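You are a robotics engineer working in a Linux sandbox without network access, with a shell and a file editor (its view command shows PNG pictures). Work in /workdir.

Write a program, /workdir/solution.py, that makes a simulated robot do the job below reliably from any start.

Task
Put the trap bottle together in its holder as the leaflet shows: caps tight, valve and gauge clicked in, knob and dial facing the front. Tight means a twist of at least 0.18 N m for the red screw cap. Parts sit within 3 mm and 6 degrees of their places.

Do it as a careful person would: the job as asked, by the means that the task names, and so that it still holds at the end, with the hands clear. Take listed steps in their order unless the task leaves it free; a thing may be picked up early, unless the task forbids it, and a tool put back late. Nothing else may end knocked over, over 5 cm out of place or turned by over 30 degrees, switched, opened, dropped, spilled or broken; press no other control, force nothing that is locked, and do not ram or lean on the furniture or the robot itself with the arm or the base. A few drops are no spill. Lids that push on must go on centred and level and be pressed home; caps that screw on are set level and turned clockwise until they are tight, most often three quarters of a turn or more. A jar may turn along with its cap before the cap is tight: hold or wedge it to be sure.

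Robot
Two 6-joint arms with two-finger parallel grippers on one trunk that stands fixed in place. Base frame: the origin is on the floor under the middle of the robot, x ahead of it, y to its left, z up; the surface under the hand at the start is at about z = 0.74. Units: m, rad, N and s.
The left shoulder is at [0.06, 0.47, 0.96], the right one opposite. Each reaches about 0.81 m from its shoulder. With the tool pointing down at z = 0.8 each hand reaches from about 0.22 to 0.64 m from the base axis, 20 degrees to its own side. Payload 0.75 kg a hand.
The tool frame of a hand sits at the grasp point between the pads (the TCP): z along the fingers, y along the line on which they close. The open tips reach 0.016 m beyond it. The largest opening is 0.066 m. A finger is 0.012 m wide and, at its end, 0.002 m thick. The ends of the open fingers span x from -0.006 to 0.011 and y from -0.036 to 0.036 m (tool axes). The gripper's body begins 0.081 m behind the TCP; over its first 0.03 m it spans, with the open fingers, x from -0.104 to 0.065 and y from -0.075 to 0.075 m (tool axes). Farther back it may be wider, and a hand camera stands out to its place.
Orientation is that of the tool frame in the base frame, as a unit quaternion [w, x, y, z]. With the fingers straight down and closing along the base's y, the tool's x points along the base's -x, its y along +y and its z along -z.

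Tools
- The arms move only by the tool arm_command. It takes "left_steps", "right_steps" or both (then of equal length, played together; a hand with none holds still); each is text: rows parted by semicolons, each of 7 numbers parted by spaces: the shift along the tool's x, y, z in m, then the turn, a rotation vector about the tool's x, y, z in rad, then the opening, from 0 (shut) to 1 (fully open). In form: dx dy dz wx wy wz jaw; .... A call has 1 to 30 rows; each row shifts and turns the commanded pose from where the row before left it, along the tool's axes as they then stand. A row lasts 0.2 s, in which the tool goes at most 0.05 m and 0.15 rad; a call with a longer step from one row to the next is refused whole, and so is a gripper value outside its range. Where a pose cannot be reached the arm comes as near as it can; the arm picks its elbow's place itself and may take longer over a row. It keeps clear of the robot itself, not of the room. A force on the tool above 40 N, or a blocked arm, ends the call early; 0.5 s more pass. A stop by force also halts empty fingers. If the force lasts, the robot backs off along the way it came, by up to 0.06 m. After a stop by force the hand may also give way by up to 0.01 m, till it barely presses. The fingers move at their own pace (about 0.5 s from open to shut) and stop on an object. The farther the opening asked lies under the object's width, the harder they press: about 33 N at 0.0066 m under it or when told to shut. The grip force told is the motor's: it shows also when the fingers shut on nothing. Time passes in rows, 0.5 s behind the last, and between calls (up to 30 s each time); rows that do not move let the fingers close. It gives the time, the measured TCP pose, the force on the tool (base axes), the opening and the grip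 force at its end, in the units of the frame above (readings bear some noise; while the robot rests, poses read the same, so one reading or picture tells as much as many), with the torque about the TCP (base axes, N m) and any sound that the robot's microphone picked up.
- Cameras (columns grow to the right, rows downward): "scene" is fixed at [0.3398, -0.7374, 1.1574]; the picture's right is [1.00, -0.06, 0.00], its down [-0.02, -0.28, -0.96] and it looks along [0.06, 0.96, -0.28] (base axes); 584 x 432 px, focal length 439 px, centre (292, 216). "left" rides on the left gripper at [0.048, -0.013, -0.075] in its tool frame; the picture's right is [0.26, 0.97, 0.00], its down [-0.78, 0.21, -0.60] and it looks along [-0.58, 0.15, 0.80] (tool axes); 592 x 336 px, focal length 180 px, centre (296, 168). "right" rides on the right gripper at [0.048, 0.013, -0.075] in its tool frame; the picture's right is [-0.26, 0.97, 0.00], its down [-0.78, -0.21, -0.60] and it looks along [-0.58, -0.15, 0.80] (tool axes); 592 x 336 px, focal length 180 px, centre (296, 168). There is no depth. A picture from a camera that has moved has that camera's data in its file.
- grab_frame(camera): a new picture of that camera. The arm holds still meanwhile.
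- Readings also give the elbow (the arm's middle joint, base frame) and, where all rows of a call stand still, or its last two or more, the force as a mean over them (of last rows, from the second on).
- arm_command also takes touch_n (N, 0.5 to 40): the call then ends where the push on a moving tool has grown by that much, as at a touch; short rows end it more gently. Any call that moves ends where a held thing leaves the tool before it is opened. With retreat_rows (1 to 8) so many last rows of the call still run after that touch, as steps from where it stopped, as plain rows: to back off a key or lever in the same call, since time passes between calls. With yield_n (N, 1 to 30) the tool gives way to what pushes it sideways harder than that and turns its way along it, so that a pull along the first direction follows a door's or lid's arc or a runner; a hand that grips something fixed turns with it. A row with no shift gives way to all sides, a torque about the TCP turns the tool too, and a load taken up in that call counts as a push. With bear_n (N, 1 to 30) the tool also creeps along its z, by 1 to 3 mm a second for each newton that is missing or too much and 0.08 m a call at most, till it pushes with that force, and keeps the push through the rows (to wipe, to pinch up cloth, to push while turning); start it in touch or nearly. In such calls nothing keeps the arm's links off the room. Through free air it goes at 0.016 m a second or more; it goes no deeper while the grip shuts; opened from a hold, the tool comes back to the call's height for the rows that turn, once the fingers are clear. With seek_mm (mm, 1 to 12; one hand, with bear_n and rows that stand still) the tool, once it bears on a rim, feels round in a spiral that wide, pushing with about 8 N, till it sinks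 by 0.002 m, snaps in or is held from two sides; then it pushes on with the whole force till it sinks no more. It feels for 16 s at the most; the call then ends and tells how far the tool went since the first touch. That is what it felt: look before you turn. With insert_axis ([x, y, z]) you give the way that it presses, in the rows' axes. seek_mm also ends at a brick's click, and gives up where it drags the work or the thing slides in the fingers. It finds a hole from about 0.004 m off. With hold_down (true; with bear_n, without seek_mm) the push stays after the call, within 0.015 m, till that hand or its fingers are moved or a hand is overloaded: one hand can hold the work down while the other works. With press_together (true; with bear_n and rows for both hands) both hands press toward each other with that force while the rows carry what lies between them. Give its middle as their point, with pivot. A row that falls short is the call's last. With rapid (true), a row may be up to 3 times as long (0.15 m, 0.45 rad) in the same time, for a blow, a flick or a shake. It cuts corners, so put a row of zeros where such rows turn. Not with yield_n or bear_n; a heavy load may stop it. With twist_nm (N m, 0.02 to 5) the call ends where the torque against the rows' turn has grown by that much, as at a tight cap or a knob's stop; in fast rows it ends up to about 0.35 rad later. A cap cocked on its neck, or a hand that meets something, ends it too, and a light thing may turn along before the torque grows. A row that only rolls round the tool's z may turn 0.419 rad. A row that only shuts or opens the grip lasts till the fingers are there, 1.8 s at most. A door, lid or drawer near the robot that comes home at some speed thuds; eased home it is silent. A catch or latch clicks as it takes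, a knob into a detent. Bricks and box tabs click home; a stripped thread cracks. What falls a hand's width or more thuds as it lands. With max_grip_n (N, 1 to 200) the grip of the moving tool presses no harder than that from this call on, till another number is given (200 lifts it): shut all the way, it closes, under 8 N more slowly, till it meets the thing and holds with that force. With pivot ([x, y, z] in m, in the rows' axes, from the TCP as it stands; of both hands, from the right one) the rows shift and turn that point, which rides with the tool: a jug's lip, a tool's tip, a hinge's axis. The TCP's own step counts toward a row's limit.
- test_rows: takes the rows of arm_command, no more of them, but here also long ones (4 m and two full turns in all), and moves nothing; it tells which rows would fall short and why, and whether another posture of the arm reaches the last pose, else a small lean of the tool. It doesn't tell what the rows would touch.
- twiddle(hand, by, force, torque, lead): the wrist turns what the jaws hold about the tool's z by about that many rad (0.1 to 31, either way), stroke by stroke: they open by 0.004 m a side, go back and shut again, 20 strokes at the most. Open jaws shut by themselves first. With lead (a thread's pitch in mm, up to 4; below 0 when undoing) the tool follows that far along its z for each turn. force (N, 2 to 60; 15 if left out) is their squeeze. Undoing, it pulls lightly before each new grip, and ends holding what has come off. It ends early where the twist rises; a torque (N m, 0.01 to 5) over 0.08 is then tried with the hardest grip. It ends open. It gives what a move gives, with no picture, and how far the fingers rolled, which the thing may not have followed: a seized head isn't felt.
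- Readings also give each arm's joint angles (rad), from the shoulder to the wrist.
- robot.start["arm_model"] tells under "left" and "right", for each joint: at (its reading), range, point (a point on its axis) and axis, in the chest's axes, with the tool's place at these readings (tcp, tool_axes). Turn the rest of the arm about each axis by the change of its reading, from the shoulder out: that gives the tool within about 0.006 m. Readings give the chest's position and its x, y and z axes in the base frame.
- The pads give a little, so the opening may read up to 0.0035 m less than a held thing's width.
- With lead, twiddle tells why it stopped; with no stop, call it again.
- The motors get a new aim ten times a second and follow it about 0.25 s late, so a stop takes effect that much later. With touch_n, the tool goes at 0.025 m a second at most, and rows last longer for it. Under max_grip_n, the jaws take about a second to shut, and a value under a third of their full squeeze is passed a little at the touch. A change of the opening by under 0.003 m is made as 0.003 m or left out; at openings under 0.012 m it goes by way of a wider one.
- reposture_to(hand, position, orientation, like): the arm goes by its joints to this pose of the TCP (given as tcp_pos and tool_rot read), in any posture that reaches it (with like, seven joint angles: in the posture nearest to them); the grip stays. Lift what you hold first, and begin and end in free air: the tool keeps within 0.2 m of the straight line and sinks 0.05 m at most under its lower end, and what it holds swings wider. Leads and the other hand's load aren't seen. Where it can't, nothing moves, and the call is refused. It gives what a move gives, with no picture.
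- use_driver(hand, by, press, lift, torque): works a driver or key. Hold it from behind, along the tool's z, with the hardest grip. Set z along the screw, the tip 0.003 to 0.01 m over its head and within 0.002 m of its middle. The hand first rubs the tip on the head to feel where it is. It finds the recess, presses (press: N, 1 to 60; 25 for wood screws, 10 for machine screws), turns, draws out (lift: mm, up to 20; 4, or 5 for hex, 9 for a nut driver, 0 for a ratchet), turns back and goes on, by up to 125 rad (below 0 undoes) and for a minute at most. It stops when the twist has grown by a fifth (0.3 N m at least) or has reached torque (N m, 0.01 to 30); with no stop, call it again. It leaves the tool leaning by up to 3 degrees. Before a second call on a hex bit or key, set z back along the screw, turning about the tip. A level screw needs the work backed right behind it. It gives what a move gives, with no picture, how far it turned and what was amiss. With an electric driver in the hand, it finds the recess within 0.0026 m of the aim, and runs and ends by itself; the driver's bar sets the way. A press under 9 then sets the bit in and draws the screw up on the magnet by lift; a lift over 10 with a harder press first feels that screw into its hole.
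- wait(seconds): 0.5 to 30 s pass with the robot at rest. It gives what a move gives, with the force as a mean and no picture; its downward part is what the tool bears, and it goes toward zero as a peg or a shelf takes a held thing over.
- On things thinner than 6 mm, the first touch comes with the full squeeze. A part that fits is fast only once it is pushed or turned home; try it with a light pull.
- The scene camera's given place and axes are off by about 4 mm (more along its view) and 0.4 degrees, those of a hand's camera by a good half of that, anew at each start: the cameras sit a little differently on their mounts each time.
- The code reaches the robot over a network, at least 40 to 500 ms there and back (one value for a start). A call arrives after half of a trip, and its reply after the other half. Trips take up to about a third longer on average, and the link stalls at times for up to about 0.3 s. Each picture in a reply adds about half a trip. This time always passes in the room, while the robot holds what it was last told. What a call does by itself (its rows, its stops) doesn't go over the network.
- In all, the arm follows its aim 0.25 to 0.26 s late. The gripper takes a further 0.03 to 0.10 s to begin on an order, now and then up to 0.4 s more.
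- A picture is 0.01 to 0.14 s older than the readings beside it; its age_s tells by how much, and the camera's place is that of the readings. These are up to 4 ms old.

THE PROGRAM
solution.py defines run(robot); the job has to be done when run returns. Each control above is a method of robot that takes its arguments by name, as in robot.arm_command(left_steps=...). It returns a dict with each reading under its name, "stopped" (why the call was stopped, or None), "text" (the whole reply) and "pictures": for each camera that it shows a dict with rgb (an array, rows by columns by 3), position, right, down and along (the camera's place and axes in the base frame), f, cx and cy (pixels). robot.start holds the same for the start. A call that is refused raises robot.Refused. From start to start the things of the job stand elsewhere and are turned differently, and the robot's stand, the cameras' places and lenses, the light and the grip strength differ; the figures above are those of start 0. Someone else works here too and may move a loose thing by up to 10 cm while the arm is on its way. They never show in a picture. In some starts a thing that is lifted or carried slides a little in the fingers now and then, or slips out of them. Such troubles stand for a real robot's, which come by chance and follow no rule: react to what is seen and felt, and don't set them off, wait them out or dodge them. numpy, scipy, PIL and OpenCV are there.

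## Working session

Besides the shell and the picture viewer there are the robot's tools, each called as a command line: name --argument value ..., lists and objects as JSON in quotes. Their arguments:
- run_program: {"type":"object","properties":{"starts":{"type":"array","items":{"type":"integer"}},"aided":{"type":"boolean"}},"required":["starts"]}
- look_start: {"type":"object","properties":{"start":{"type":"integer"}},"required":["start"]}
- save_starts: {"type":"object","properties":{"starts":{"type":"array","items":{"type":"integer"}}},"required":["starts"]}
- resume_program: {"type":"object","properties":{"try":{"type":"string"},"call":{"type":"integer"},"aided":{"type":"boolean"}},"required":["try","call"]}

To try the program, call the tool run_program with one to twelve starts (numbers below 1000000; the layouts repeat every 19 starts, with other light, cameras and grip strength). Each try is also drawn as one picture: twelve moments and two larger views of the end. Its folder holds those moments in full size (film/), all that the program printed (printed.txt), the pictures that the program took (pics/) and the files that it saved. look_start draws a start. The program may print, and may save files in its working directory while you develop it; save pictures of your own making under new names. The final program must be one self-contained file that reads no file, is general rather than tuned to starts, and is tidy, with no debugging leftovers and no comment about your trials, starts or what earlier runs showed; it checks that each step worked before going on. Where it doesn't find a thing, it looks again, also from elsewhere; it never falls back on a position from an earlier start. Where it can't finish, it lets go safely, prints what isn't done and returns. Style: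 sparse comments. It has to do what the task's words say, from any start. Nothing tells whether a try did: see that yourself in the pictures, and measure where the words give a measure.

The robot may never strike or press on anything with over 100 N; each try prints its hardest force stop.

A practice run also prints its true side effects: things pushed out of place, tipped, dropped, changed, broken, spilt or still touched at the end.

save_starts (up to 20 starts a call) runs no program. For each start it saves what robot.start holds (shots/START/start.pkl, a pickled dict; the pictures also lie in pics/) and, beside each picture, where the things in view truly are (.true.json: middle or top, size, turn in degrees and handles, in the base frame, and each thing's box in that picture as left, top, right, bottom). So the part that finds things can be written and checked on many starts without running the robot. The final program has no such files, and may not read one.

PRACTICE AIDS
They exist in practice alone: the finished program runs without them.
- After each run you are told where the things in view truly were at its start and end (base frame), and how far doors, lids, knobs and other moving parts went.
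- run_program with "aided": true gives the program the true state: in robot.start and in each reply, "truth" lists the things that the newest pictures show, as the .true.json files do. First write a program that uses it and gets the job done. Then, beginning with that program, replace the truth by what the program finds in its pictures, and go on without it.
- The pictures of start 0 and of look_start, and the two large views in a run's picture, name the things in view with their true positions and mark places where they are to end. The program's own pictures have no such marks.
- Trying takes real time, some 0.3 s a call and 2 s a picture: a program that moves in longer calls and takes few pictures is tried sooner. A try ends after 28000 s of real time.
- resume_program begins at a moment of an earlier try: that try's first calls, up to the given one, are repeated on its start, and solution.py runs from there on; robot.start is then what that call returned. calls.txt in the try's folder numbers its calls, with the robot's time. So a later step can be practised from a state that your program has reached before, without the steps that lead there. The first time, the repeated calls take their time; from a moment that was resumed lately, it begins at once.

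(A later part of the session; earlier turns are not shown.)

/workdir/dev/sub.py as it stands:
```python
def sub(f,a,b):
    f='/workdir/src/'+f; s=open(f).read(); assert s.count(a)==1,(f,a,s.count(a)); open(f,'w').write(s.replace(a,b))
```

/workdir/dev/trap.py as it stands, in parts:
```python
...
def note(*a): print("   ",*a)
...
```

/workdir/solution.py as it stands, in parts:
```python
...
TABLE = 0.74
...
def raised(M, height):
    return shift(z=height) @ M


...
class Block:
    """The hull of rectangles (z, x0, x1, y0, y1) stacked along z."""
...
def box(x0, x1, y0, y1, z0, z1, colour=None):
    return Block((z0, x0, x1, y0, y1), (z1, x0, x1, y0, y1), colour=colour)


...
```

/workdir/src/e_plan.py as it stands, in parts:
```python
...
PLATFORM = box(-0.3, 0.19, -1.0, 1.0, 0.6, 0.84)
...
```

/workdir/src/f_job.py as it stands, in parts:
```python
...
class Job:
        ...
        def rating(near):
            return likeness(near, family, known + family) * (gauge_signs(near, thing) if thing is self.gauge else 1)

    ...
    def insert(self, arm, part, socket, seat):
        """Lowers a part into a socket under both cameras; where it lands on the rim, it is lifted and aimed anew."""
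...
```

```bash
cd /workdir; ls; ls src dev; wc -l src/*; grep -n "def choose" -A70 src/e_plan.py
```

```text
dev
pics
runs
shots
solution.py
src
src_v27
src_v33
src_v36
src_v37
src_v38
src_v39
src_v39b
start0
v
dev:
G.pkl
G2.pkl
__pycache__
base.py
build.py
cases
design.py
dims.py
dry.py
ex2.py
expl.py
faces.pkl
final.py
final_solution.py
final_v34.py
fitk.py
fitk2.py
geo.py
geofit.py
geofit2.py
h0.py
harness.py
hull.py
kin.py
lg.py
mont.py
new.pkl
old.pkl
p1.py
p2.py
p3.py
p4.py
p5.py
p6.py
p7.py
pics.py
plot.py
pr.py
refit.py
see.py
sent.py
sfm.py
sfm2.py
show.py
solution_v37.py
solution_v39.py
solution_v40.py
stats.py
stub_adopt.py
stub_full.py
sub.py
t1.py
t10.py
t11.py
t12.py
t13.py
t15.py
t16.py
t2.py
t20.py
t21.py
t22.py
t23.py
t24.py
t25.py
t26.py
t27.py
t28.py
t29.py
t3.py
t30.py
t31.py
t32.py
t33.py
t34.py
t35.py
t36.py
t37.py
t38.py
t39.py
t4.py
t40.py
t41.py
t42.py
t43.py
t44.py
t45.py
t46.py
t47.py
t48.py
t49.py
t5.py
t50.py
t51.py
t52.py
t53.py
t54.py
t55.py
t56.py
t57.py
t58.py
t59.py
t6.py
t60.py
t61.py
t62.py
t63.py
t64.py
t65.py
t66.py
t67.py
t68.py
t69.py
t7.py
t8.py
t9.py
trap.py
zoom.py

src:
a_kin.py
b_arm.py
c_shapes.py
d_sight.py
e_plan.py
f_job.py
  118 src/a_kin.py
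  160 src/b_arm.py
  233 src/c_shapes.py
  392 src/d_sight.py
  218 src/e_plan.py
  792 src/f_job.py
 1913 total
162:    def choose(self, part, grips, goals, spots=()):
163-        """The first move of the best way to bring a part to a goal. Goals and spots are pairs of parent and pose."""
164-        held = part.parent in self.arms
165-        if held:
166-            grips = [part.grip._replace(pose=inv(part.local), dislike=0)] + grips
167-        targets = [(part.parent, part.pose), *goals, *spots]
168-        states = np.array([pose for _, pose in targets])
169-        heights = np.array([0 if parent in self.arms else part.clear_of(parent) for parent, _ in targets])
170-        tools = states[:, None] @ np.array([grip.pose for grip in grips])
171-        skin = hand_body("left", 20).skin
172-        above = (tools[..., 2, :3] @ skin[ConvexHull(skin).vertices].T).min(-1) + tools[..., 2, 3] > TABLE - 0.003
173-        margin = np.zeros((2,) + above.shape)
174-        for M in (tools, shift(z=heights)[:, None] @ tools, tools @ BACK_OFF):
175-            margin[:, above] = np.maximum(margin[:, above], [1 - arm.margin(M[above]) for arm in self.arms])
176-        margin = np.hstack((1 - margin) * above)
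177-        cost = np.where(margin > 0.02, 1.5 * (1 - margin) ** 2 + np.tile([grip.dislike for grip in grips], 2), np.inf)
178-        if part.weight:
179-            stretch = np.hstack([norm(tools[..., :2, 3] - arm.shoulder[:2, 3], axis=-1) for arm in self.arms])
180-            cost += 60 * np.maximum(stretch - LOADED_REACH, 0)
181-        cost += self.restless * self.random.random(cost.shape[1])
182-        cost[1:] += 2 * norm(states[1:, :2, 3] - states[0, :2, 3], axis=1)[:, None]
183-        if held:
184-            cost[0] = np.inf
185-            cost[0, self.arms.index(part.parent) * len(grips)] = 0
186-        obstacles, checked = self.bodies(part), {(0, g) for g in range(cost.shape[1]) if held}
187-        for rounds in range(600):
188-            value = np.r_[np.inf, np.zeros(len(goals)), np.full(len(spots), np.inf)]
189-            for _ in range(4):
190-                onward = cost + value[:, None]
191-                total = cost + onward[1:].min(0) + 2
192-                value = np.minimum(value, total.min(1))
193-            if not np.isfinite(value[0]):
194-                return None
195-            moves, state = [], 0
196-            while not moves or state > len(goals):
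197-                g = total[state].argmin()
198-                moves.append((state, g, onward[1:, g].argmin() + 1))
199-                state = moves[-1][2]
200-            hoped = sum(cost[[a, b], g].sum() for a, g, b in moves)
201-            for a, g, b in moves:
202-                arm, grip = self.arms[g // len(grips)], grips[g % len(grips)]
203-                for s in {a, b}:
204-                    if (s, g) not in checked:
205-                        checked.add((s, g))
206-                        approach = arm.solve(states[s] @ grip.pose @ shift(z=[0, -0.03, -0.09]))[0]
207-                        gap = min(self.clearance(arm, q, grip.opening, obstacles) for q in approach)
208-                        cost[s, g] += np.inf if gap < 0.002 else 150 * max(0.006 - gap, 0)
209-                if part.weight and np.isfinite(cost[[a, b], g]).all() and self.upright_way(
210-                        arm, part, grip.pose, raised(states[a], heights[a]), raised(states[b], heights[b])) is None:
211-                    cost[b, g] = np.inf
212-            # A way that has turned out to be cramped is weighed against the others once more.
213-            if sum(cost[[a, b], g].sum() for a, g, b in moves) < (hoped + 0.1 if rounds < 150 else np.inf):
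214-                a, g, b = moves[0]
215-                note("plan", [(self.arms[g // len(grips)].hand, "lean %.0f" % np.degrees(PI - lean_of(grips[g % len(grips)].pose)),
216-                               getattr(targets[b][0], "name", None), "tilt %.0f" % np.degrees(lean_of(states[b]))) for a, g, b in moves])
217-                return Move(self.arms[g // len(grips)], grips[g % len(grips)], *targets[b])
218-        return None
```

```bash
cd /workdir; grep -n "def room_around" -A25 src/e_plan.py; grep -n "def tumbled" -B2 -A70 src/*.py | head -200
```

```text
17:def room_around(holder):
18-    """The bench, the wall at its back and the neighbours' things at either side."""
19-    x, y = holder[:2, 3]
20-    return [PLATFORM, box(0.0, 1.0, -1.0, 1.0, 0.6, TABLE - 0.004), box(x + 0.33, 1.2, -1.0, 1.0, 0.6, 1.5),
21-            *[Block((TABLE, x + 0.2, 1.0, *side), (1.02, x + 0.3, 1.0, *side)) for side in ((-1, y - 0.4), (y + 0.48, 1))],
22-            box(0.2, 1.0, -1.0, y - 0.36, 0.6, TABLE + 0.015), box(x + 0.01, 1.0, -1.0, y - 0.34, 0.6, TABLE + 0.08),
23-            box(0.2, 1.0, y + 0.48, 1.0, 0.6, TABLE + 0.12)]
24-
25-
26-def combinations(*values):
27-    return [v.ravel() for v in np.meshgrid(*values)]
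28-
29-
30-def apart(a, A, b, B):
31-    """The gap between two placed bodies, as far as it is small."""
32-    M = inv(A) @ B
33-    if norm(apply(M, b.middle) - a.middle) > a.radius + b.radius + FAR:
34-        return FAR
35-    gap = FAR
36-    for body, points in ((a, apply(M, b.skin)), (b, apply(inv(M), a.skin))):
37-        gap = body.distance(points[norm(points - body.middle, axis=1) < body.radius + FAR]).min(initial=gap)
38-    return gap
39-
40-
41-class Space:
42-    """Knows what stands where, and finds ways through it."""
src/d_sight.py-370-
src/d_sight.py-371-
src/d_sight.py:372:def tumbled(views, thing, point):
src/d_sight.py-373-    """The likeliest poses of a thing that lies or leans any way, with its yellow part about over a point."""
src/d_sight.py-374-    def scores(poses):
src/d_sight.py-375-        marks = thing.yellow @ poses[:, :3, :3].transpose(0, 2, 1) + poses[:, None, :3, 3]
src/d_sight.py-376-        yellow = votes(views, "yellow", marks.reshape(-1, 3)).reshape(len(poses), -1).mean(1)
src/d_sight.py-377-        return rate(views, thing, poses) * (0.3 + yellow)
src/d_sight.py-378-
src/d_sight.py-379-    yaw, tilt, roll = combinations(*[rad(range(*steps)) for steps in ((0, 360, 15), (45, 136, 15), (0, 360, 18))])
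src/d_sight.py-380-    poses = turn(2, yaw) @ turn(1, tilt) @ turn(2, roll)
src/d_sight.py-381-    x, y, _ = (point - poses[:, :3, :3] @ thing.yellow.mean(0)).T
src/d_sight.py-382-    poses = shift(x, y, TABLE - (poses[:, 2, :3] @ thing.body.skin.T).min(1)) @ poses
src/d_sight.py-383-    poses = [shift(*aside) @ poses for aside in grid(0.009, 0.004)]
src/d_sight.py-384-    thing.local, middle, found = shift(*point) @ FORWARD, shift(*thing.body.middle), []
src/d_sight.py-385-    jiggles = np.random.default_rng(0).normal(size=(3, 120, 6)) * FALLEN * [[[0.8]], [[0.5]], [[0.25]]]
src/d_sight.py-386-    jiggles = [middle @ [SAME, *map(twist, row)] @ inv(middle) for row in jiggles]
src/d_sight.py-387-    for thing.local in distinct(thing.body, np.concatenate(poses), np.concatenate([scores(p) for p in poses]), 60):
src/d_sight.py-388-        for jiggle in jiggles:
src/d_sight.py-389-            rated = scores(thing.local @ jiggle)
src/d_sight.py-390-            thing.local = thing.local @ jiggle[rated.argmax()]
src/d_sight.py-391-        found.append((rated.max(), thing.local))
src/d_sight.py-392-    return [pose for _, pose in sorted(found, key=lambda f: -f[0])[:4]]
```

```bash
cd /workdir; cat src/f_job.py | sed -n 1,420p
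```

```text
# ---------------------------------------------------------------- the job

ANY_WAY, SPARE_LEANS = np.arange(0, 360, 15), (45, 55, 70, 90, 110, 125, 135)
HALF_TURN, FULL_TURN, ROLLS = np.arange(0, PI, 0.06), np.arange(0, 2 * PI, 0.13), rad(np.arange(-30, 31, 2))
IN_HOLE = np.array([0.0005, 0.0005, 0.0003, 0.012, 0.012, 0.05])
IN_HAND = np.array([0.003, 0.0005, 0.003, 0.03, 0.09, 0.03])
ON_SEAT = np.array([0.001, 0.001, 0.004, 0.03, 0.03, 0.05])
FALLEN = np.array([0.005, 0.005, 0.003, 0.1, 0.1, 0.1])
ANCHOR = np.array([0.001, 0.001, 0.0007, 0.001, 0.001, 0.005])
AROUND = standing(*combinations(np.arange(-6, 7) * 0.0025, np.arange(-6, 7) * 0.0025, np.arange(-3, 4) * 0.1), 0)
NUDGES = [(0, 0, 0), (0, 0, 0), (0.0012, 0, 0.04), (-0.0012, 0, -0.04), (0, 0.0012, 0.08), (0, -0.0012, -0.08)]
PUSHES = (6, 11, 16, 20, 24, 28, 32, 35)
THREAD_DEPTH, THREAD_PITCH, FIRM_TWIST = 0.009, 0.0035, 0.3
# Poses of the left hand (x, y, z, heading, lean, roll); the right hand mirrors them.
PARKED = (0.33, 0.55, 1.04, 0, 10, 0)
SURVEY = [(0.3, 0.38, 0.99, -30, 40, 0), (0.42, 0.2, 0.98, -40, 5, 0), (0.32, 0.01, 0.98, 30, 45, -150),
          (0.47, 0.24, 0.99, 30, 35, 150), (0.4, 0.08, 0.98, -50, 15, 0), (0.28, -0.03, 0.97, -10, 40, 0),
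          (0.47, 0.02, 0.98, -90, 40, -150), (0.4, 0.05, 1.0, -70, 50, -150), (0.57, 0.22, 0.99, -100, 50, 150)]
# How a thing is searched for: the ways it can rest, the heights of its level edges, the yaws to scan,
# the further yaws to tell apart, and the least likeness that counts as found.
Looks = collections.namedtuple("Looks", "rests heights yaws flips least")


def mirrored(arm, x, y, z, heading, lean, roll):
    s = -SIDE[arm.hand]
    return hand_pose([x, s * y, z], rad(s * heading), rad(lean), rad(s * roll))


def grips(height, depth, width, opening, headings, leans, liked):
    """Tool poses in the frame of an upright part."""
    return [Grip(hand_pose([0, 0, height], rad(heading), rad(lean)) @ shift(z=-depth), width, opening,
                 abs(lean - liked) / 50, False) for heading in headings for lean in leans]


def spare(at, depth, width, headings=ANY_WAY, leans=SPARE_LEANS, dislike=0.0):
    """Grips with the very tips, for a part that has fallen over."""
    return [Grip(at @ hand_pose([0, 0, 0], *rad(angles)) @ shift(z=-depth), width, width + 0.013,
                 dislike + angles[1] / 200, True) for angles in itertools.product(headings, leans, (0, 180))]


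def port_grips():
    """Pinches of the port at the bottle's foot, swung about the port's axis."""
    return [Grip(shift(0.077, 0, 0.019) @ turn(0, rad(swing)) @ hand_pose([0, 0, 0], PI, rad(lean), rad(roll))
                 @ shift(z=-0.01), 0.0228, 0.036, abs(swing) / 50 + abs(lean - 35) / 100 + roll / 500, False)
            for swing, lean, roll in itertools.product((-20, 0, 20), (15, 25, 35, 42), (0, 180))]


class Part(Thing):
    """A thing to be fitted. Over its seat, it meets the socket at `mouth` and stays at `rest` till pushed or turned."""

    weight, spacing, spins, spare_grips, guide, rolls = 0.0, 0.07, ANY_WAY, [], None, SAME[None]
    clicks = screws = clicked = done = False
    corrections = 2

    def __init__(self, name, body, looks, socket, seat, store=None, place=None, **facts):
        super().__init__(name, body, looks, store, place)
        self.socket, self.seat, self.store, self.place = socket, seat, store, place
        self.hover, self.grip = facts["mouth"] + 0.007, facts["grips"][0]
        self.__dict__.update(facts)

    @property
    def width(self):
        return self.grip.width

    @property
    def opening(self):
        return self.grip.opening

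    @property
    def origin(self):
        return self.local[:3, 3]

    @property
    def tip(self):
        """The lowest point on its axis, in the tool's frame."""
        return apply(self.local, UP * self.body.skin[:, 2].min())

    @property
    def height(self):
        """How far it stands over its seat."""
        return (self.local - self.seat)[2, 3]

    @property
    def lowest(self):
        return apply(self.pose, self.body.skin)[:, 2].min()

    @property
    def play(self):
        """Its freedom in the fingers."""
        return IN_HAND * ([1, 1, 1, 4, 1.5, 4] if self.grip.spare else [1, 1, 1, 0.6, 0.4, 0.6] if self.weight else 1)

    @property
    def well_held(self):
        return norm((self.grip.pose - inv(self.local))[:3, 3]) < 0.006

    def clear_of(self, parent):
        """How high it has to be lifted to come free."""
        return HEADROOM + (0 if parent is None else self.hover if parent is self.socket else self.mouth)

    def slid(self, turns=True):
        """Poses in the fingers that it may have slid, swung or rolled to."""
        s, across, swing = combinations(np.arange(-0.009, 0.028, 0.0015), [-0.003, 0, 0.003], ROLLS if turns else 0)
        x, _, z = -self.local[:3, 2]
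        slid = turn(1, swing) @ shift(s * x + across * z, 0, s * z - across * x) @ self.local
        return np.concatenate([slid, self.local @ self.rolls]) if turns else slid

    def askew(self):
        """Poses in which it may be stuck on its seat or in its store."""
        seat, tilts = self.seat if self.parent is self.socket else self.place, rad(np.arange(-21, 22, 3))
        height, x, y = combinations(np.arange(-0.002, min(self.hover, 0.06), 0.002), tilts, tilts)
        return seat @ turn(0, x) @ turn(1, y) @ shift(z=height) @ turn(2, yaw_of(inv(seat) @ self.local))


def make_things():
    """The holder, the two stores, the parts in the leaflet's order, and the leaflet."""
    holder = Thing("holder", HOLDER)
    stand = Thing("stand", STAND, Looks([SAME], [0.005, STAND_TOP], HALF_TURN, [0, PI], 0.27))
    block = Thing("block", BLOCK, Looks([SAME], [BLOCK_TOP], HALF_TURN, [0, PI], 0.25))
    bottle = Part("bottle", BOTTLE, Looks([SAME], [0.001], [0], FULL_TURN, 0.11), holder, shift(z=FLOOR),
                  grips=grips(0.1145, 0, 0.027, 0.046, [-90, 90], [0, 12, 24, 33, 41, 48], 15),
                  mouth=0.029, rest=0.0, spins=[0], weight=4.4, spacing=0)
    tubes, caps = [], []
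    for name, body, side, y, tilts, least in (("long tube", LONG_TUBE, "left", -1, [87], 0.48),
                                              ("short tube", SHORT_TUBE, "right", 1, [99, 78], 0.3)):
        length = -body.skin[:, 2].min()
        looks = Looks([body.resting(turn(1, rad(tilt))) for tilt in tilts], [0.0105], HALF_TURN, [0, PI], least)
        by_stem = [g for z in np.arange(0.022, length, 0.04) for g in spare(shift(z=-z), 0.0105, 0.0075, dislike=1)]
        tubes.append(Part(name, body, looks, bottle, shift(0, y * NECK_Y, NECK_TOP),
                          stand, shift(0, y * 0.026, STAND_TOP),
                          grips=grips(0.026, 0, 0.0105, 0.03, ANY_WAY, [25, 35, 45], 35),
                          spare_grips=spare(shift(z=0.022), 0.0095, 0.0105) + by_stem, mouth=length, rest=0.0045))
        looks = Looks([SAME, CAP.resting(turn(0, PI)), CAP.resting(FORWARD)], [0.018], HALF_TURN[::4], [0, PI], 0.3)
        caps.append(Part(side + " cap", CAP, looks, bottle, raised(tubes[-1].seat, -0.012),
                         grips=grips(0.0135, 0.007, 0.0326, 0.048, ANY_WAY, [20, 30, 38], 30),
                         spare_grips=spare(shift(z=0.0095), 0.009, 0.0326, leans=(10, *SPARE_LEANS, 145, 165)),
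                         mouth=0.036, hover=0.059, rest=THREAD_DEPTH, screws=True, guide=tubes[-1]))
    looks = Looks([VALVE.resting(FORWARD @ turn(2, rad(roll))) for roll in (83, -83)], [0.012], FULL_TURN, [0], 0.27)
    by_stem = spare(shift(z=-0.01), 0.009, 0.018, leans=(45, 65, 90), dislike=1)
    valve = Part("valve", VALVE, looks, bottle, shift(z=MIDDLE_TOP), block, shift(0, -0.035, BLOCK_TOP),
                 grips=grips(0.041, 0.004, 0.023, 0.038, ANY_WAY, [25, 35, 45], 35),
                 spare_grips=spare(shift(z=0.04), 0.009, 0.023) + by_stem,
                 mouth=0.017, rest=0.0113, spins=[0], clicks=True, yellow=KNOB, rolls=turn(2, ROLLS))
    looks = Looks([GAUGE.resting(turn(1, s * PI / 2), [0, 0, 0.033]) for s in (-1, 1)], [0.0206], [0], FULL_TURN, 0.24)
    dial = shift(z=0.033)
    gauge = Part("gauge", GAUGE, looks, valve, shift(z=VALVE_TOP), block, shift(0, 0.03, BLOCK_TOP),
                 grips=grips(0.032, 0.002, 0.021, 0.04, [-90, 90], [20, 30, 40, 50, 60], 45),
                 spare_grips=[g for a in range(-50, 51, 25)
                              for g in spare(dial @ turn(0, rad(a)), 0.008, 0.0475, (0, 180), dislike=abs(a) / 50)],
                 mouth=0.011, rest=0.001, spins=[0], clicks=True, yellow=BRASS,
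                 rolls=dial @ turn(0, ROLLS) @ inv(dial))
    return [holder, stand, block, bottle, *tubes, *caps, valve, gauge, Thing("leaflet", LEAFLET)]


class Job:
    def __init__(self, robot):
        self.robot = robot
        self.arms = [Arm(robot, hand) for hand in SIDE]
        things = make_things()
        self.holder, self.stores, self.parts, self.leaflet = things[0], things[1:3], things[3:-1], things[-1]
        self.bottle, self.caps, self.gauge = self.parts[0], self.parts[3:5], self.parts[6]
        self.space = Space(self.arms, things)

    # ------------------------------------------------------------ looking

    def look(self, arm):
        return View(arm, self.robot.grab_frame(camera=arm.hand)["pictures"][arm.hand], self.arms)

    def park(self, arm):
        pose = mirrored(arm, *PARKED)
        if norm((arm.pose - pose)[:3, 3]) > 0.04:
            self.space.travel(arm, pose)

    def tour(self, near=None, offset=SAME):
        """Pictures of the bench from above; given a point, only the six that show it best."""
        stops = [(arm, offset @ mirrored(arm, *pose)) for arm in self.arms for pose in SURVEY]
        if near is not None:
            rays = np.array([apply(inv(pose @ arm.eye()), near) for arm, pose in stops])
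            off_centre = norm(rays[:, :2] / [1.5, 0.85], axis=1) / np.maximum(rays[:, 2], 0.01)
            cost = norm(rays, axis=1) + 0.5 * ramp(off_centre, 0.5, 1.1)
            stops = [stops[k] for k in sorted(cost.argsort()[:6])]
        views = []
        for arm, pose in stops:
            self.park(self.space.other(arm))
            gap = self.space.clearance(arm, arm.solve(pose)[0], OPENING, self.space.obstacles(arm))
            if arm.margin(pose) > -0.2 and gap > 0.015:
                self.space.travel(arm, pose)
                views.append(self.look(arm))
        return views

    def close_ups(self, thing):
        """Three pictures of a thing from near by and from different sides."""
        points, views = apply(thing.pose, thing.body.skin[::len(thing.body.skin) // 40]), []
        for arm in sorted(self.arms * 3, key=lambda a: norm(a.shoulder[:3, 3] - points.mean(0))):
            self.park(self.space.other(arm))
            across = [view.eye for view in views]
            pose = self.space.vantage(arm, points, [0.15, 0.19, 0.24, 0.3], rad(60), across, ignore=[thing])
            if pose is not None:
                self.space.travel(arm, pose)
                views.append(self.look(arm))
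            if len(views) == 3:
                break
        return views

    def find_holder(self, views):
        holder = self.holder
        for x, y, _ in peaks(views, "blue", 0.02, 0.06, 3):
            holder.local = standing(x, y, PI)
            fit(views, [holder], {holder: flat(0.05, 1e-4)}, [32, 20, 12], self.arms, match_blue)
            fit(views, [holder], {holder: flat(0.05, 0.3)}, [12, 10, 8, 6, 4, 2, 1, 0, 0], self.arms)
            note("holder", "like %.2f" % likeness(views, [holder], [holder]))
            if likeness(views, [holder], [holder]) > 0.2:
                return True
            holder.local = None
            for arm in self.arms:
                arm.errors = np.zeros(len(ARM_SIGMA))
            for view in views:
                view.slip = SAME
                view.update()
        return False

    def find_leaflet(self, views):
        leaflet, holder = self.leaflet, self.holder.pose
        ranges = np.arange(-0.28, -0.06, 0.007), np.arange(-0.16, 0.17, 0.012), np.arange(-0.36, 0.37, 0.03)
        leaflet.local = holder @ shift(-0.17)
        score = hunt(best_views(views, leaflet, 8), leaflet, self.space.known(),
                     holder @ standing(*combinations(*ranges), 0), flat(0.02, 0.1))
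        note("leaflet", "like %.2f" % score, untwist(inv(holder) @ leaflet.pose) * 1e3)
        return score > 0.2

    def survey(self):
        """Finds all things and, by the same pictures, the errors of both arms."""
        views = self.tour()
        if not self.find_holder(views):
            views += self.tour(offset=ELSEWHERE)
            if not self.find_holder(views):
                raise Failed("the holder is nowhere to be seen")
        loose = [*self.stores, *self.caps, self.bottle]
        for thing in loose:
            if self.find(views, thing, [SAME]) < thing.looks.least:
                thing.local, thing.lost = None, True
        known = self.space.known()
        fit(views, known, {t: IN_HOLE if t.parent else flat(0.02, 0.1) for t in known}, [4, 2, 1, 0, 0], self.arms)
        if not self.find_leaflet(views):
            self.find_leaflet(views + self.tour(offset=ELSEWHERE))
        self.space.room, self.space.middle = room_around(self.holder.pose), self.holder.pose[:2, 3]
        for thing in loose:
            if thing.lost:
                self.search(thing)
        if self.caps[0].pose[1, 3] < self.caps[1].pose[1, 3]:
            self.caps[0].local, self.caps[1].local = self.caps[1].local, self.caps[0].local

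    def find(self, views, thing, rests, seats=()):
        """Puts a thing where the pictures show it best, on the bench or on a seat; returns its likeness there."""
        _, heights, yaws, flips, least = thing.looks
        thing.parent = thing.local = None
        known, family, found = self.space.known(), self.space.family(thing), [(0, None, None)]

        def rating(near):
            return likeness(near, family, known + family) * (gauge_signs(near, thing) if thing is self.gauge else 1)

        def free(M):
            return all(apart(thing.body, M, t.body, t.pose) > -0.004
                       and (t.body is not thing.body or norm((M - t.pose)[:2, 3]) > 0.02) for t in known)

        for rest in rests:
            thing.local = SAME
            for M in itertools.islice((M for M in places(views, family, rest, heights, yaws) if free(M @ rest)), 3):
                thing.local = M @ rest
                near, options = best_views(views, thing, 7), []
                for flip in flips:
                    thing.local = M @ turn(2, flip) @ rest
                    if rest is not SAME:
                        poses = M @ turn(2, flip) @ AROUND @ rest
                        thing.local = poses[rate(near, thing, poses).argmax()]
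                    options.append((rating(near), thing.local))
                thing.local = max(options, key=lambda option: option[0])[1]
                freedom = flat(0.005, 0.1) if rest is SAME else FALLEN
                fit(near, family, {thing: freedom}, [3, 1.5, 0], others=known + family)
                found.append((rating(near), None, thing.local))
                if found[-1][0] > 1.6 * least:
                    break
        for thing.parent, thing.local in seats:
            score = hunt(best_views(views, thing, 5), thing, known + family, thing.askew(), 2 * ON_SEAT)
            found.append((score, thing.parent, thing.local))
        for height in () if thing.yellow is None else (0.014, 0.03):
            for point in peaks(views, "yellow", height, 0.014, 2, known):
                if max(f[0] for f in found) < 1.6 * least and abs(point[1] - self.holder.pose[1, 3]) < 0.45:
                    thing.parent, thing.local = None, shift(*point)
                    near = best_views(views, thing, 5)
                    for thing.local in tumbled(near, thing, point):
                        fit(near, family, {thing: FALLEN}, [3, 1.5, 0], others=known + family)
                        if thing.lowest > TABLE - 0.01 and free(raised(thing.pose, 0.003)):
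                            for thing.local in thing.local @ turn(2, [0, PI]):
                                found.append((rating(near), None, thing.local))
        note("find", thing.name, [round(float(f[0]), 2) for f in found[1:]])
        score, thing.parent, thing.local = max(found, key=lambda f: f[0])
        return score

    def search(self, thing):
        """Finds a thing that is not where it was: round that place, all over the bench, then from elsewhere."""
        near = [] if thing.local is None else [dict(near=thing.pose[:3, 3])]
        seats = [(thing.socket, thing.seat), (thing.store, thing.place)] if thing in self.parts else []
        seats = [seat for seat in seats if seat[0] in self.space.known()]
        room, views, rests, least = self.space.room, [], thing.looks.rests, thing.looks.least
        tall = UNEXPLORED if thing.body.radius > 0.06 and rests[0] is SAME else LITTERED
        thing.parent = thing.local = None
        try:
            self.space.room = room + tall
            for arm in self.arms:
                arm.grip(OPENING)
            for how in near + [{}, dict(offset=ELSEWHERE)]:
                views += self.tour(**how)
                score = self.find(views, thing, rests, seats)
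                if score > 0.55 * least and (score < 1.6 * least or lean_of(thing.pose) > 0.1 or thing.parent):
                    views += self.close_ups(thing)
                    score = self.find(views, thing, rests, seats)
                if score > least:
                    thing.lost = False
                    return
                thing.parent = thing.local = None
        finally:
            self.space.room = room
        raise Failed("the %s is nowhere to be seen" % thing.name)

    def confirm(self, arm, part):
        """Checks by the hand's own camera that a part is still where it was seen, and refines its place."""
        root = part.lineage()[-2]
        view, family, known = self.look(arm), self.space.family(root), self.space.known()
        before = part.pose  # dev
        if root is self.holder:
            return self.locate(part, part.socket, [view])
        freedom = flat(0.003, 0.04) if lean_of(root.pose) < 0.01 else FALLEN * [0.6, 0.6, 0.2, 0.3, 0.3, 0.5]
        fit([view], family, {**{t: IN_HOLE for t in family}, root: freedom}, [6, 3, 1.5, 0], others=known)
        score = likeness([view], family, known)
        note("confirm", part.name, "like %.2f" % score, "own %.2f" % likeness([view], [part], known), "moved", untwist(inv(before) @ part.pose) * 1e3)
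        if score < (1.25 if lean_of(root.pose) < 0.01 else 0.8) * root.looks.least * root.doubt:
            root.doubt, root.lost = 0.8 * root.doubt, True
            raise Failed("the %s is not where it was" % root.name)

    def locate(self, part, socket, views):
        """Finds how a part lies in the fingers or on its seat, together with what takes it."""
        known, held, root = self.space.known(), part.parent in self.arms, socket.lineage()[-2]
        before = inv(socket.pose) @ part.pose  # dev
        loose = {t: IN_HOLE for t in self.space.family(root)}
        loose[root] = flat(0.003, 0.04)
        if root is self.holder:
            loose[root], loose[self.bottle] = ANCHOR, flat(0.001, 0.03)
        if not part.done:
            hunt(views, part, known, part.slid() if held else part.askew(), part.play if held else 2 * ON_SEAT)
            loose[part] = part.play if held else ON_SEAT
        fit(views, list(loose), loose, [8, 4, 2, 1, 0], others=known)
        after = inv(socket.pose) @ part.pose  # dev
        note("locate", part.name, [np.round(agreement([v], part, known), 2).tolist() for v in views],
             "change", untwist(inv(before) @ after) * 1e3, "off", untwist(inv(part.seat if socket is part.socket else part.place) @ after) * 1e3)
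        return likeness(views, [part], known)

    def measure(self, part, socket, arms):
        return self.locate(part, socket, [self.look(arm) for arm in arms])

    def inspect(self, arm, part):
        """Looks whether a part has slid in the fingers, and if so lifts it by as much as it has sunk."""
        if arm.gap < 0.6 * part.width:
            raise Failed("the %s has left the fingers" % part.name)
        local, tip, lowest = part.local, part.tip, part.lowest
        # From the hand's own camera, a gauge held by its faces looks the same however it has swung.
        turns = part is not self.gauge or part.grip.spare
        freedom = part.play * [1, 1, 1, 1, 1 if turns else 0.05, 1]
        score = hunt([self.look(arm)], part, self.space.known(), part.slid(turns), freedom)  # dev value
        # The bottle's doubled edges may suggest that it has risen, which its weight rules out.
        if part.weight and (part.pose - arm.pose @ local)[2, 3] > 0.003:
            part.local = local
        note("inspect", part.name, "like %.2f" % score, "gap %.1f" % (arm.gap * 1e3), (part.tip - tip) * 1e3)
        if lowest - part.lowest > 0.003:
            arm.line(raised(arm.pose, lowest - part.lowest), 0.05)
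        return norm(part.tip - tip) > 0.003

    def watch(self, arm, part, seat, poses):
        """Brings the other hand to where it sees a part meet a seat, clear of the poses that this arm will take."""
        watcher = self.space.other(arm)
        low = [s.skin[s.skin[:, 2] < part.body.skin[:, 2].min() + 0.03] for s in part.body.shapes]
        low = np.vstack([skin[np.linspace(0, len(skin) - 1, 17).astype(int)] for skin in low if len(skin)])
        points = np.vstack([apply(raised(seat, h), low * [1.15, 1.15, 1]) for h in (part.mouth, part.hover)])
        busy = [limb for M in poses for limb in self.space.limbs(arm, arm.solve(M)[0], part.opening)]
        across = [(poses[0] @ arm.eye())[:3, 3]]
        pose = self.space.vantage(watcher, points, [0.13, 0.16, 0.2, 0.25, 0.31], rad(30), across, busy)
        if pose is None:
            return [arm]
        if watcher.jaw < OPENING:
            watcher.grip(OPENING)
        self.space.travel(watcher, pose)
        return [arm, watcher]

    # ------------------------------------------------------------ handling

    def goals(self, part):
        """Where a part is to go. The dial is aimed midway between the knob and the bottle's front."""
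        seat = raised(part.socket.pose @ part.seat, THREAD_DEPTH * part.screws)
        if part is self.gauge:
            seat = seat @ turn(2, -yaw_of(part.socket.local) / 2)
        return [(part.socket, seat @ turn(2, rad(spin))) for spin in part.spins]

    def spots(self, part):
        spots = self.space.spots(part, part.looks.rests, 50 if part.weight else 8)
        if part.store:
            spots += [(part.store, part.store.pose @ part.place @ turn(2, rad(spin))) for spin in ANY_WAY]
        return spots

    def decide(self, part):
        goals, every = self.goals(part), part.grips + part.spare_grips
        move = self.space.choose(part, part.grips, goals) or self.space.choose(part, every, goals, self.spots(part))
        if move is None and part.parent in self.arms:
            move = self.way_out(part)
        if move is None:
            raise Failed("no way to bring the %s to its place" % part.name)
        return move

    def way_out(self, part):
        """A move that gets a held part out of the hand: to where it rests well, else onto the bench as it is held."""
```

```bash
cd /workdir; cat src/f_job.py | sed -n 420,800p
```

```text
        """A move that gets a held part out of the hand: to where it rests well, else onto the bench as it is held."""
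        as_held = [part.body.resting(turn(axis, rad(tilt)) @ shift(*-part.pose[:3, 3]) @ part.pose)
                   for axis in (0, 1) for tilt in (-30, 0, 30)]
        return (self.space.choose(part, [], self.spots(part))
                or self.space.choose(part, [], self.space.spots(part, as_held, 8)))

    def reach(self, arm, part, grip):
        """Brings the open fingers round a part."""
        self.park(self.space.other(arm))
        arm.grip(part.opening)
        self.space.travel(arm, part.pose @ grip @ BACK_OFF)
        self.confirm(arm, part)
        arm.line(part.pose @ grip @ shift(z=-0.04))
        self.confirm(arm, part)
        arm.settle(part.pose @ grip @ shift(z=-0.036), 0.0015)
        arm.line(part.pose @ grip, 0.04)
        if norm(arm.force) > 20:
            raise Failed("the hand has met something beside the %s" % part.name)
        arm.settle(part.pose @ grip, 0.001, tries=4)

    def close(self, arm, part, force=200):
        arm.grip(0, max_grip_n=force)
        if abs(arm.gap - part.width) > 0.004:
            part.lost = True
            raise Failed("the fingers did not close on the %s" % part.name)

    def take(self, move, part):
        arm, part.grip = move.arm, move.grip
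        self.reach(arm, part, part.grip.pose)
        self.close(arm, part)
        if part.store and part.parent is part.store:
            part.place = part.place @ turn(2, yaw_of(inv(part.place) @ part.local))
        part.attach(arm)
        part.local = shift(y=-(part.local @ part.grip.pose)[1, 3]) @ part.local
        return arm

    def fetch(self, part):
        lift, on_bench = part.clear_of(part.parent), part.parent is None
        arm = self.take(self.decide(part), part)
        start = part.pose
        arm.bear(part.weight, part.pose[:3, 3])
        arm.line(raised(arm.pose, lift), 0.05)
        if self.inspect(arm, part):
            self.inspect(arm, part)
        if part.weight and on_bench and not part.well_held:
            self.set_down(arm, part, start)

    def set_down(self, arm, part, goal):
        arm.line(raised(goal, -0.003 - 0.0006 * part.weight) @ inv(part.local), 0.03, free=False)
        self.release(arm, part, None)
        settled = turn(2, yaw_of(part.pose @ inv(goal))) @ goal
        part.local = shift(*(part.pose - settled)[:2, 3]) @ settled

    def release(self, arm, part, parent):
        arm.bear(-part.weight, part.pose[:3, 3])
        arm.press(arm.pose, 0, part.tip, 2)
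        part.attach(parent)
        arm.grip(part.opening)
        arm.line(arm.pose @ shift(z=-0.055), 0.06)

    def deliver(self, part, move):
        arm, grip, part.clicked = move.arm, move.grip.pose, False
        goal = raised(move.pose, -THREAD_DEPTH * (part.screws and move.parent is not None))
        over = raised(goal, part.clear_of(move.parent))
        self.park(self.space.other(arm))
        if part.weight:
            path = self.space.upright_way(arm, part, grip, part.pose, over)
            if path is None:
                raise Failed("no way to carry the %s" % part.name)
            arm.track(path[1:], 0.05)
        else:
            self.space.travel(arm, over @ grip, 0.15)
        if self.inspect(arm, part):
            return
        if move.parent:
            self.insert(arm, part, move.parent, inv(move.parent.pose) @ goal)
        else:
            self.set_down(arm, part, goal)

    def insert(self, arm, part, socket, seat):
        """Lowers a part into a socket under both cameras; where it lands on the rim, it is lifted and aimed anew."""
        def tool(height, nudge=SAME):
            aside = SAME
            if part.guide:
                head = apply(part.guide.pose, 0.04 * UP) - apply(socket.pose @ part.guide.seat, 0.04 * UP)
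                aside = shift(*head[:2] * ramp(height, rest + 0.005, part.mouth))
            return raised(aside @ socket.pose @ seat @ nudge, height) @ inv(part.local)

        def miss():
            return apply(tool(0), part.tip) - apply(arm.pose, part.tip)

        rest = part.rest if socket is part.socket else 0
        eyes = self.watch(arm, part, socket.pose @ seat, [tool(part.hover), tool(0), tool(0) @ shift(z=-0.055)])
        levels = [h for h in (part.mouth - 0.012, rest + 0.004) if rest + 0.003 < h < part.mouth - 0.005]
        drift = np.zeros(2)
        for x, y, yaw in NUDGES:
            nudge = shift(*[x, y] - drift) @ turn(2, yaw if part.weight else 0)
            for _ in range(3):
                arm.line(tool(part.hover), 0.05)
                arm.settle(tool(part.hover), 0.0012, part.tip, tries=3)
                before = miss()
                self.measure(part, socket, eyes)
                if norm(miss() - before) < 0.002:
                    break
            arm.line(tool(part.mouth + 0.003, nudge), 0.03)
            off = arm.settle(tool(part.mouth + 0.003, nudge), 0.0005, part.tip, 3)  # dev value
            for level in levels + [rest - 0.002]:
                arm.line(tool(level, nudge), 0.03, free=False)
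                lag = -miss()[2] - max(level, rest)
                if part.weight and lag > 0.0025:
                    arm.line(tool(level - min(lag, 0.006), nudge), 0.03, free=False)
                note("lower", part.name, "settled %.1f" % (off * 1e3), "to %.1f" % (level * 1e3), -miss() * 1e3, arm.force)
                if -miss()[2] > max(level, rest) + 0.0045:
                    landed = apply(inv(socket.pose @ seat), apply(arm.pose, part.tip))[:2]
                    drift = np.clip((drift + landed - nudge[:2, 3]) / 2, -0.0012, 0.0012) * (not part.weight)
                    break
                if level == rest + 0.004 and part.mouth > level + 0.011:
                    off = arm.settle(tool(level), 0.0008, part.origin, 4, 3)  # dev value
            else:
                if socket is part.store:
                    self.release(arm, part, socket)
                    part.local = part.place = seat
                    return self.measure(part, socket, eyes)
                if self.finish(arm, part, tool(0), eyes):
                    return
        raise Failed("the %s does not go in" % part.name)

    def finish(self, arm, part, pose, eyes):
        """Presses a push fit home, lets the part go and looks how it sits; False if it only stands on the rim."""
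        pushed = part.rest > 0 and not part.screws
        well_held = part.well_held
        if pushed and not self.push_home(arm, part, pose, PUSHES if well_held else PUSHES[:2]):
            return False
        if part is self.gauge and part.clicked:
            self.straighten(arm, part)
        self.release(arm, part, part.socket)
        part.local = raised(part.seat, 0.001 if pushed else part.rest) @ turn(2, yaw_of(inv(part.seat) @ part.local))
        if self.measure(part, part.socket, eyes) < 0.5 * min(part.looks.least, 0.25) and not part.clicked:
            part.lost = True
            raise Failed("the %s is not to be seen on its seat" % part.name)
        home = part.clicked if part.clicks else part.height < 0.0022 and (well_held or not pushed)
        if part.clicks and home and part.corrections and self.seated(part) and self.turned(part) > rad(2.5):
            part.corrections, home = part.corrections - 1, False
        part.done = home and not part.screws
        if part is self.bottle and part.done:
            part.local = standing(*part.local[:2, 3], yaw_of(part.local), FLOOR)
        return True

    def push_home(self, arm, part, pose, forces):
        start = apply(arm.pose, part.origin)
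        for force in forces:
            arm.press(pose, force, part.origin)
            sunk, height = (start - apply(arm.pose, part.origin))[2], apply(arm.pose - pose, part.origin)[2]
            part.clicked |= "snap" in arm.reply["text"]
            note("press", force, "sunk %.1f" % (sunk * 1e3), (apply(arm.pose, part.origin) - apply(pose, part.origin)) * 1e3, arm.force)
            if height < -0.008 or (part.clicked if part.clicks else sunk > 0.0035 and force > 12):
                break
            if force > 6 and height > part.mouth - 0.004:
                return False
        return True

    def straighten(self, arm, gauge):
        """Leads the gauge over the middle: the valve has play in its neck, and the bottle in its holder."""
        arm.press(arm.pose, 2, gauge.origin)
        x, y = (self.holder.pose + self.bottle.pose)[:2, 3] / 2
        goal = standing(x, y, yaw_of(gauge.pose), gauge.pose[2, 3] - 0.001) @ inv(gauge.local)
        note("straighten", (arm.pose - goal)[:3, 3] * 1e3, arm.force)
        arm.settle(goal, 0.001, slack_z=4, tries=5)
        note("straightened", (arm.pose - goal)[:3, 3] * 1e3, arm.force)

    def turned(self, part):
        return abs(yaw_of(inv(self.goals(part)[0][1]) @ part.pose))

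    def seated(self, part):
        """Whether a part sits in its socket so that it only has to be pressed or screwed home."""
        if part.parent is not part.socket or lean_of(part.local) > rad(8) or part.height > part.rest + 0.005:
            return False
        return part.clicked or len(part.spins) > 1 or self.turned(part) < rad(15 if part.clicks else 5)

    def press_again(self, part):
        """Takes a part on its seat anew, turns it to the front and presses it home."""
        goal = min((pose for _, pose in self.goals(part)), key=lambda M: abs(yaw_of(inv(M) @ part.pose)))
        move = self.space.choose(part, part.grips, [(part.socket, goal)])
        if move is None:
            part.done = part.clicked
            raise Failed("no way to press the %s home" % part.name)
        yaw = yaw_of(part.pose)
        arm = self.take(move, part)
        # The hand's camera alone judges the turn of a round part worse than the two that saw it before.
        if part is not self.gauge:
            part.local = part.local @ turn(2, yaw - yaw_of(part.pose))
        pose = goal @ inv(part.local)
        self.finish(arm, part, pose, self.watch(arm, part, goal, [pose, pose @ shift(z=-0.055)]))

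    def stroke_plan(self, cap):
        """The arm and the row of grips, turning clockwise, with which a cap is best screwed down."""
        seat, obstacles, options = cap.socket.pose @ cap.seat, self.space.bodies(cap), []
        for arm, lean, first, span in itertools.product(self.arms, (20, 30, 38), range(0, 360, 10), (90, 60)):
            row = hand_pose([0, 0, 0.0135], rad(np.arange(first, first - span - 1, -5)), rad(lean)) @ shift(z=-0.007)
            margin = min(arm.margin(seat @ row).min(), arm.margin(raised(seat, 0.01) @ row[[0, -1]] @ BACK_OFF).min())
            if margin > 0.1:
                options.append(((1 - margin) ** 2 + abs(lean - 30) / 50 + 60 / span, arm, row))
        for _, arm, row in sorted(options, key=lambda option: option[0]):
            if all(self.space.clearance(arm, q, cap.opening, obstacles) > 0.005 for q in arm.solve(seat @ row[::3])[0]):
                return arm, row
        raise Failed("no way to turn the %s" % cap.name)

    def stroke(self, arm, cap, row, depth, feel):
        """Turns a gripped cap through a row of grips; returns its height then and how often it resisted firmly."""
        seat, firm = cap.socket.pose @ cap.seat, 0
        sink = np.arange(len(row)) * rad(5) * THREAD_PITCH / (2 * PI)
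        poses = shift(z=np.maximum(depth - sink, 0) - 0.001) @ seat @ row
        for piece in np.array_split(poses[1:], len(row) // 3 if feel else 1):
            arm.follow(piece, 0.125, free=False, twist_nm=0.3)
            firm += arm.torque[2] > FIRM_TWIST
            note("twist", "depth %.1f" % (depth * 1e3), arm.force, arm.torque * 100, "gap %.1f" % (arm.gap * 1e3))
            if firm == 2 or arm.reply["stopped"]:
                break
        turned = norm(untwist(inv(arm.pose) @ seat @ row[0])[3:])
        return max(depth - turned * THREAD_PITCH / (2 * PI), 0), firm

    def tighten(self, cap):
        arm, row = self.stroke_plan(cap)
        cap.local = raised(cap.seat, np.clip(cap.height, 0, THREAD_DEPTH))
        self.reach(arm, cap, row[0])
        depth, firm, late = np.clip(cap.height, 0, THREAD_DEPTH), 0, 0
        for _ in range(24):
            late += depth < 0.0006
            self.close(arm, cap, 24 if late < 5 else 30)
            depth, felt = self.stroke(arm, cap, row, depth, late > 0)
            firm += felt
            arm.grip(cap.opening, max_grip_n=200)
            if firm >= 2 or late == 7:
                break
            seat = raised(cap.socket.pose @ cap.seat, depth)
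            here = norm(untwist(inv(arm.pose) @ seat @ row[0])[3:])
            arm.follow(seat @ row[min(int(here / rad(5)), len(row) - 1)::-1], 0.2)
            arm.settle(seat @ row[0], 0.0012, tries=3)
        arm.line(arm.pose @ shift(z=-0.055), 0.06)
        cap.local = raised(cap.seat, depth)
        self.measure(cap, cap.socket, [arm])
        cap.done = firm >= 2 and cap.height < 0.002

    def pinch_plan(self):
        """The arm and the grip with which the bottle's port is best reached."""
        around, options = [self.space.bodies(self.bottle)] + 3 * [self.space.bodies()], []
        for arm, grip in itertools.product(self.arms, port_grips()):
            poses = np.array([self.squared() @ grip.pose, *self.bottle.pose @ grip.pose @ shift(z=[0, -0.03, -0.09])])
            margin = arm.margin(poses).min()
            if margin > 0.1:
                gap = min(self.space.clearance(arm, q, grip.opening, b) for q, b in zip(arm.solve(poses)[0], around))
                if gap > 0.001:
                    options.append(((1 - margin) ** 2 + grip.dislike + 400 * max(0.004 - gap, 0), arm, grip))
        if not options:
            raise Failed("no way to reach the bottle's port")
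        note("pinch", len(options), min(options, key=lambda option: option[0])[0])
        return min(options, key=lambda option: option[0])[1:]

    def squared(self):
        """The bottle's pose if it faced the front where it stands."""
        return self.holder.pose @ shift(*self.bottle.origin)

    def square(self):
        """The bottle has turned along with the caps; a light pinch of its port turns it back to the front."""
        bottle = self.bottle
        for _ in range(3):
            if self.turned(bottle) < rad(1.0):
                return
            try:
                arm, bottle.grip = self.pinch_plan()
                self.reach(arm, bottle, bottle.grip.pose)
                off = arm.settle(self.squared() @ bottle.grip.pose, 0.0006, slack_z=4)  # dev value
                arm.grip(0, max_grip_n=12)
                note("pinched", "off %.1f" % (off * 1e3), "gap %.1f" % (arm.gap * 1e3), (arm.pose - self.squared() @ bottle.grip.pose)[:3, 3] * 1e3, arm.force)
                bottle.local = shift(*bottle.origin)
                arm.grip(bottle.opening, max_grip_n=200)
                arm.line(arm.pose @ shift(z=-0.045), 0.06)
                self.measure(bottle, self.holder, [arm])
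            except Failed:
                note("TROUBLE", "in squaring")
                with contextlib.suppress(Failed):
                    self.recover(bottle)
        if self.turned(bottle) > rad(3):
            print("The bottle stands against one side of its notch.")

    def recover(self, part):
        """After a mishap: finds out whether the part is still held, and gets the hands clear of things."""
        if part.parent in self.arms:
            arm = part.parent
            arm.grip(0)
            if arm.gap > 0.6 * part.width:
                if self.space.gap([(part.body, part.pose)], self.space.bodies(part)) < 0.008:
                    arm.line(raised(arm.pose, 0.015), 0.05)
                return self.inspect(arm, part)
            note("DROPPED", part.name, part.pose[:3, 3] * 1e3)
            arm.bear(-part.weight, part.pose[:3, 3])
            part.attach(None)
            part.lost = True
        for arm in self.arms:
            self.back_off(arm, max(arm.gap, part.opening))

    def back_off(self, arm, opening):
        """Opens a hand and, if it is close to something, draws it back as far as the arm allows."""
        arm.grip(opening, max_grip_n=200)
        if self.space.clearance(arm, arm.q, arm.gap, self.space.bodies()) < 0.025:
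            with contextlib.suppress(Failed):
                for _ in range(3):
                    arm.line(arm.pose @ shift(z=-0.02), 0.06)

    def step(self, part):
        lost = [t for t in self.space.things if t.lost]
        if part.parent in self.arms:
            self.deliver(part, self.decide(part))
        elif lost:
            self.search(lost[0])
        elif not self.seated(part):
            self.fetch(part)
        else:
            (self.tighten if part.screws else self.press_again)(part)

    def install(self, part):
        troubles, shaken = [], False
        for _ in range(30):
            self.space.restless = 0.5 * max(len(troubles) - 1, 0)
            try:
                if shaken:
                    self.recover(part)
                shaken = False
                self.step(part)
            except Failed as failure:
                note("TROUBLE", failure)
                troubles.append(str(failure))
                shaken = True
            stage(self, part.name)
            if part.done:
                return
            if len(troubles) == 10 or sum("nowhere" in trouble for trouble in troubles) == 2:
                break
        raise Failed(troubles[-1] if troubles else "the %s does not get home" % part.name)

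    def leave(self):
        """Puts down what is still held and takes the hands away."""
        for part in self.parts:
            for _ in range(3):
                if part.parent in self.arms:
                    with contextlib.suppress(Failed):
                        self.recover(part)
                        move = self.way_out(part) if part.parent in self.arms else None
                        if move:
                            self.deliver(part, move)
        for arm in self.arms:
            with contextlib.suppress(Failed):
                if self.space.load(arm):
                    arm.line(raised(arm.pose, TABLE + 0.02 - arm.pose[2, 3]), 0.02, free=False, touch_n=4)
            with contextlib.suppress(Failed):
                for part in self.space.family(arm):
                    part.attach(None)
                self.back_off(arm, arm.gap + 0.015)
                self.park(arm)


def run(robot):
    job = Job(robot)
    try:
        job.survey()
        for part in job.parts:
            job.install(part)
        job.square()
        print("The trap bottle is put together.")
    except Failed as failure:
        print("Not done: %s (%s)." % (", ".join(part.name for part in job.parts if not part.done), failure))
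    finally:
        job.leave()
```

```bash
cd /workdir; cp -r src src_v40a; python - <<'E'
import sys; sys.path.insert(0,'dev')
from sub import sub
sub('e_plan.py','''    return [PLATFORM, box(0.0, 1.0, -1.0, 1.0, 0.6, TABLE - 0.004), box(x + 0.33, 1.2, -1.0, 1.0, 0.6, 1.5),
            *[Block((TABLE, x + 0.2, 1.0, *side), (1.02, x + 0.3, 1.0, *side)) for side in ((-1, y - 0.4), (y + 0.48, 1))],
''','''    sides = [Block((TABLE, x + 0.2, 1.0, *side), (1.02, x + 0.3, 1.0, *side)) for side in ((-1, y - 0.4), (y + 0.48, 1))]
    return [PLATFORM, box(0.0, 1.0, -1.0, 1.0, 0.6, TABLE - 0.004), box(x + 0.33, 1.2, -1.0, 1.0, 0.6, 1.5), *sides,
''')
sub('e_plan.py','''    sides = [Block((TABLE, x + 0.2, 1.0, *side), (1.02, x + 0.3, 1.0, *side)) for side in ((-1, y - 0.4), (y + 0.48, 1))]
''','''    sides = [Block((TABLE, x + 0.2, 1.0, *ys), (1.02, x + 0.3, 1.0, *ys)) for ys in ((-1, y - 0.4), (y + 0.48, 1))]
''')
sub('e_plan.py','''        targets = [(part.parent, part.pose), *goals, *spots]
''','''        sunk = max(TABLE - part.lowest, 0) if part.parent is None else 0
        targets = [(part.parent, raised(part.pose, sunk)), *goals, *spots]
''')
sub('f_job.py','''                                found.append((rating(near), None, thing.local))
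        note("find"''','''                                found.append((0.92 * rating(near), None, thing.local))
        note("find"''')
E
python dev/build.py; python dev/final.py /workdir/solution.py; cp solution.py dev/solution_v40.py; awk 'length>120' solution.py; wc -l solution.py; python -c "import solution"; grep -n "note(\|stage(\|# dev" solution.py
```

```text
unused in match_blue {'things'}
unused in places {'score'}
unused in edges {'eye'}
long lines [] 1890 lines
1889 solution.py
```

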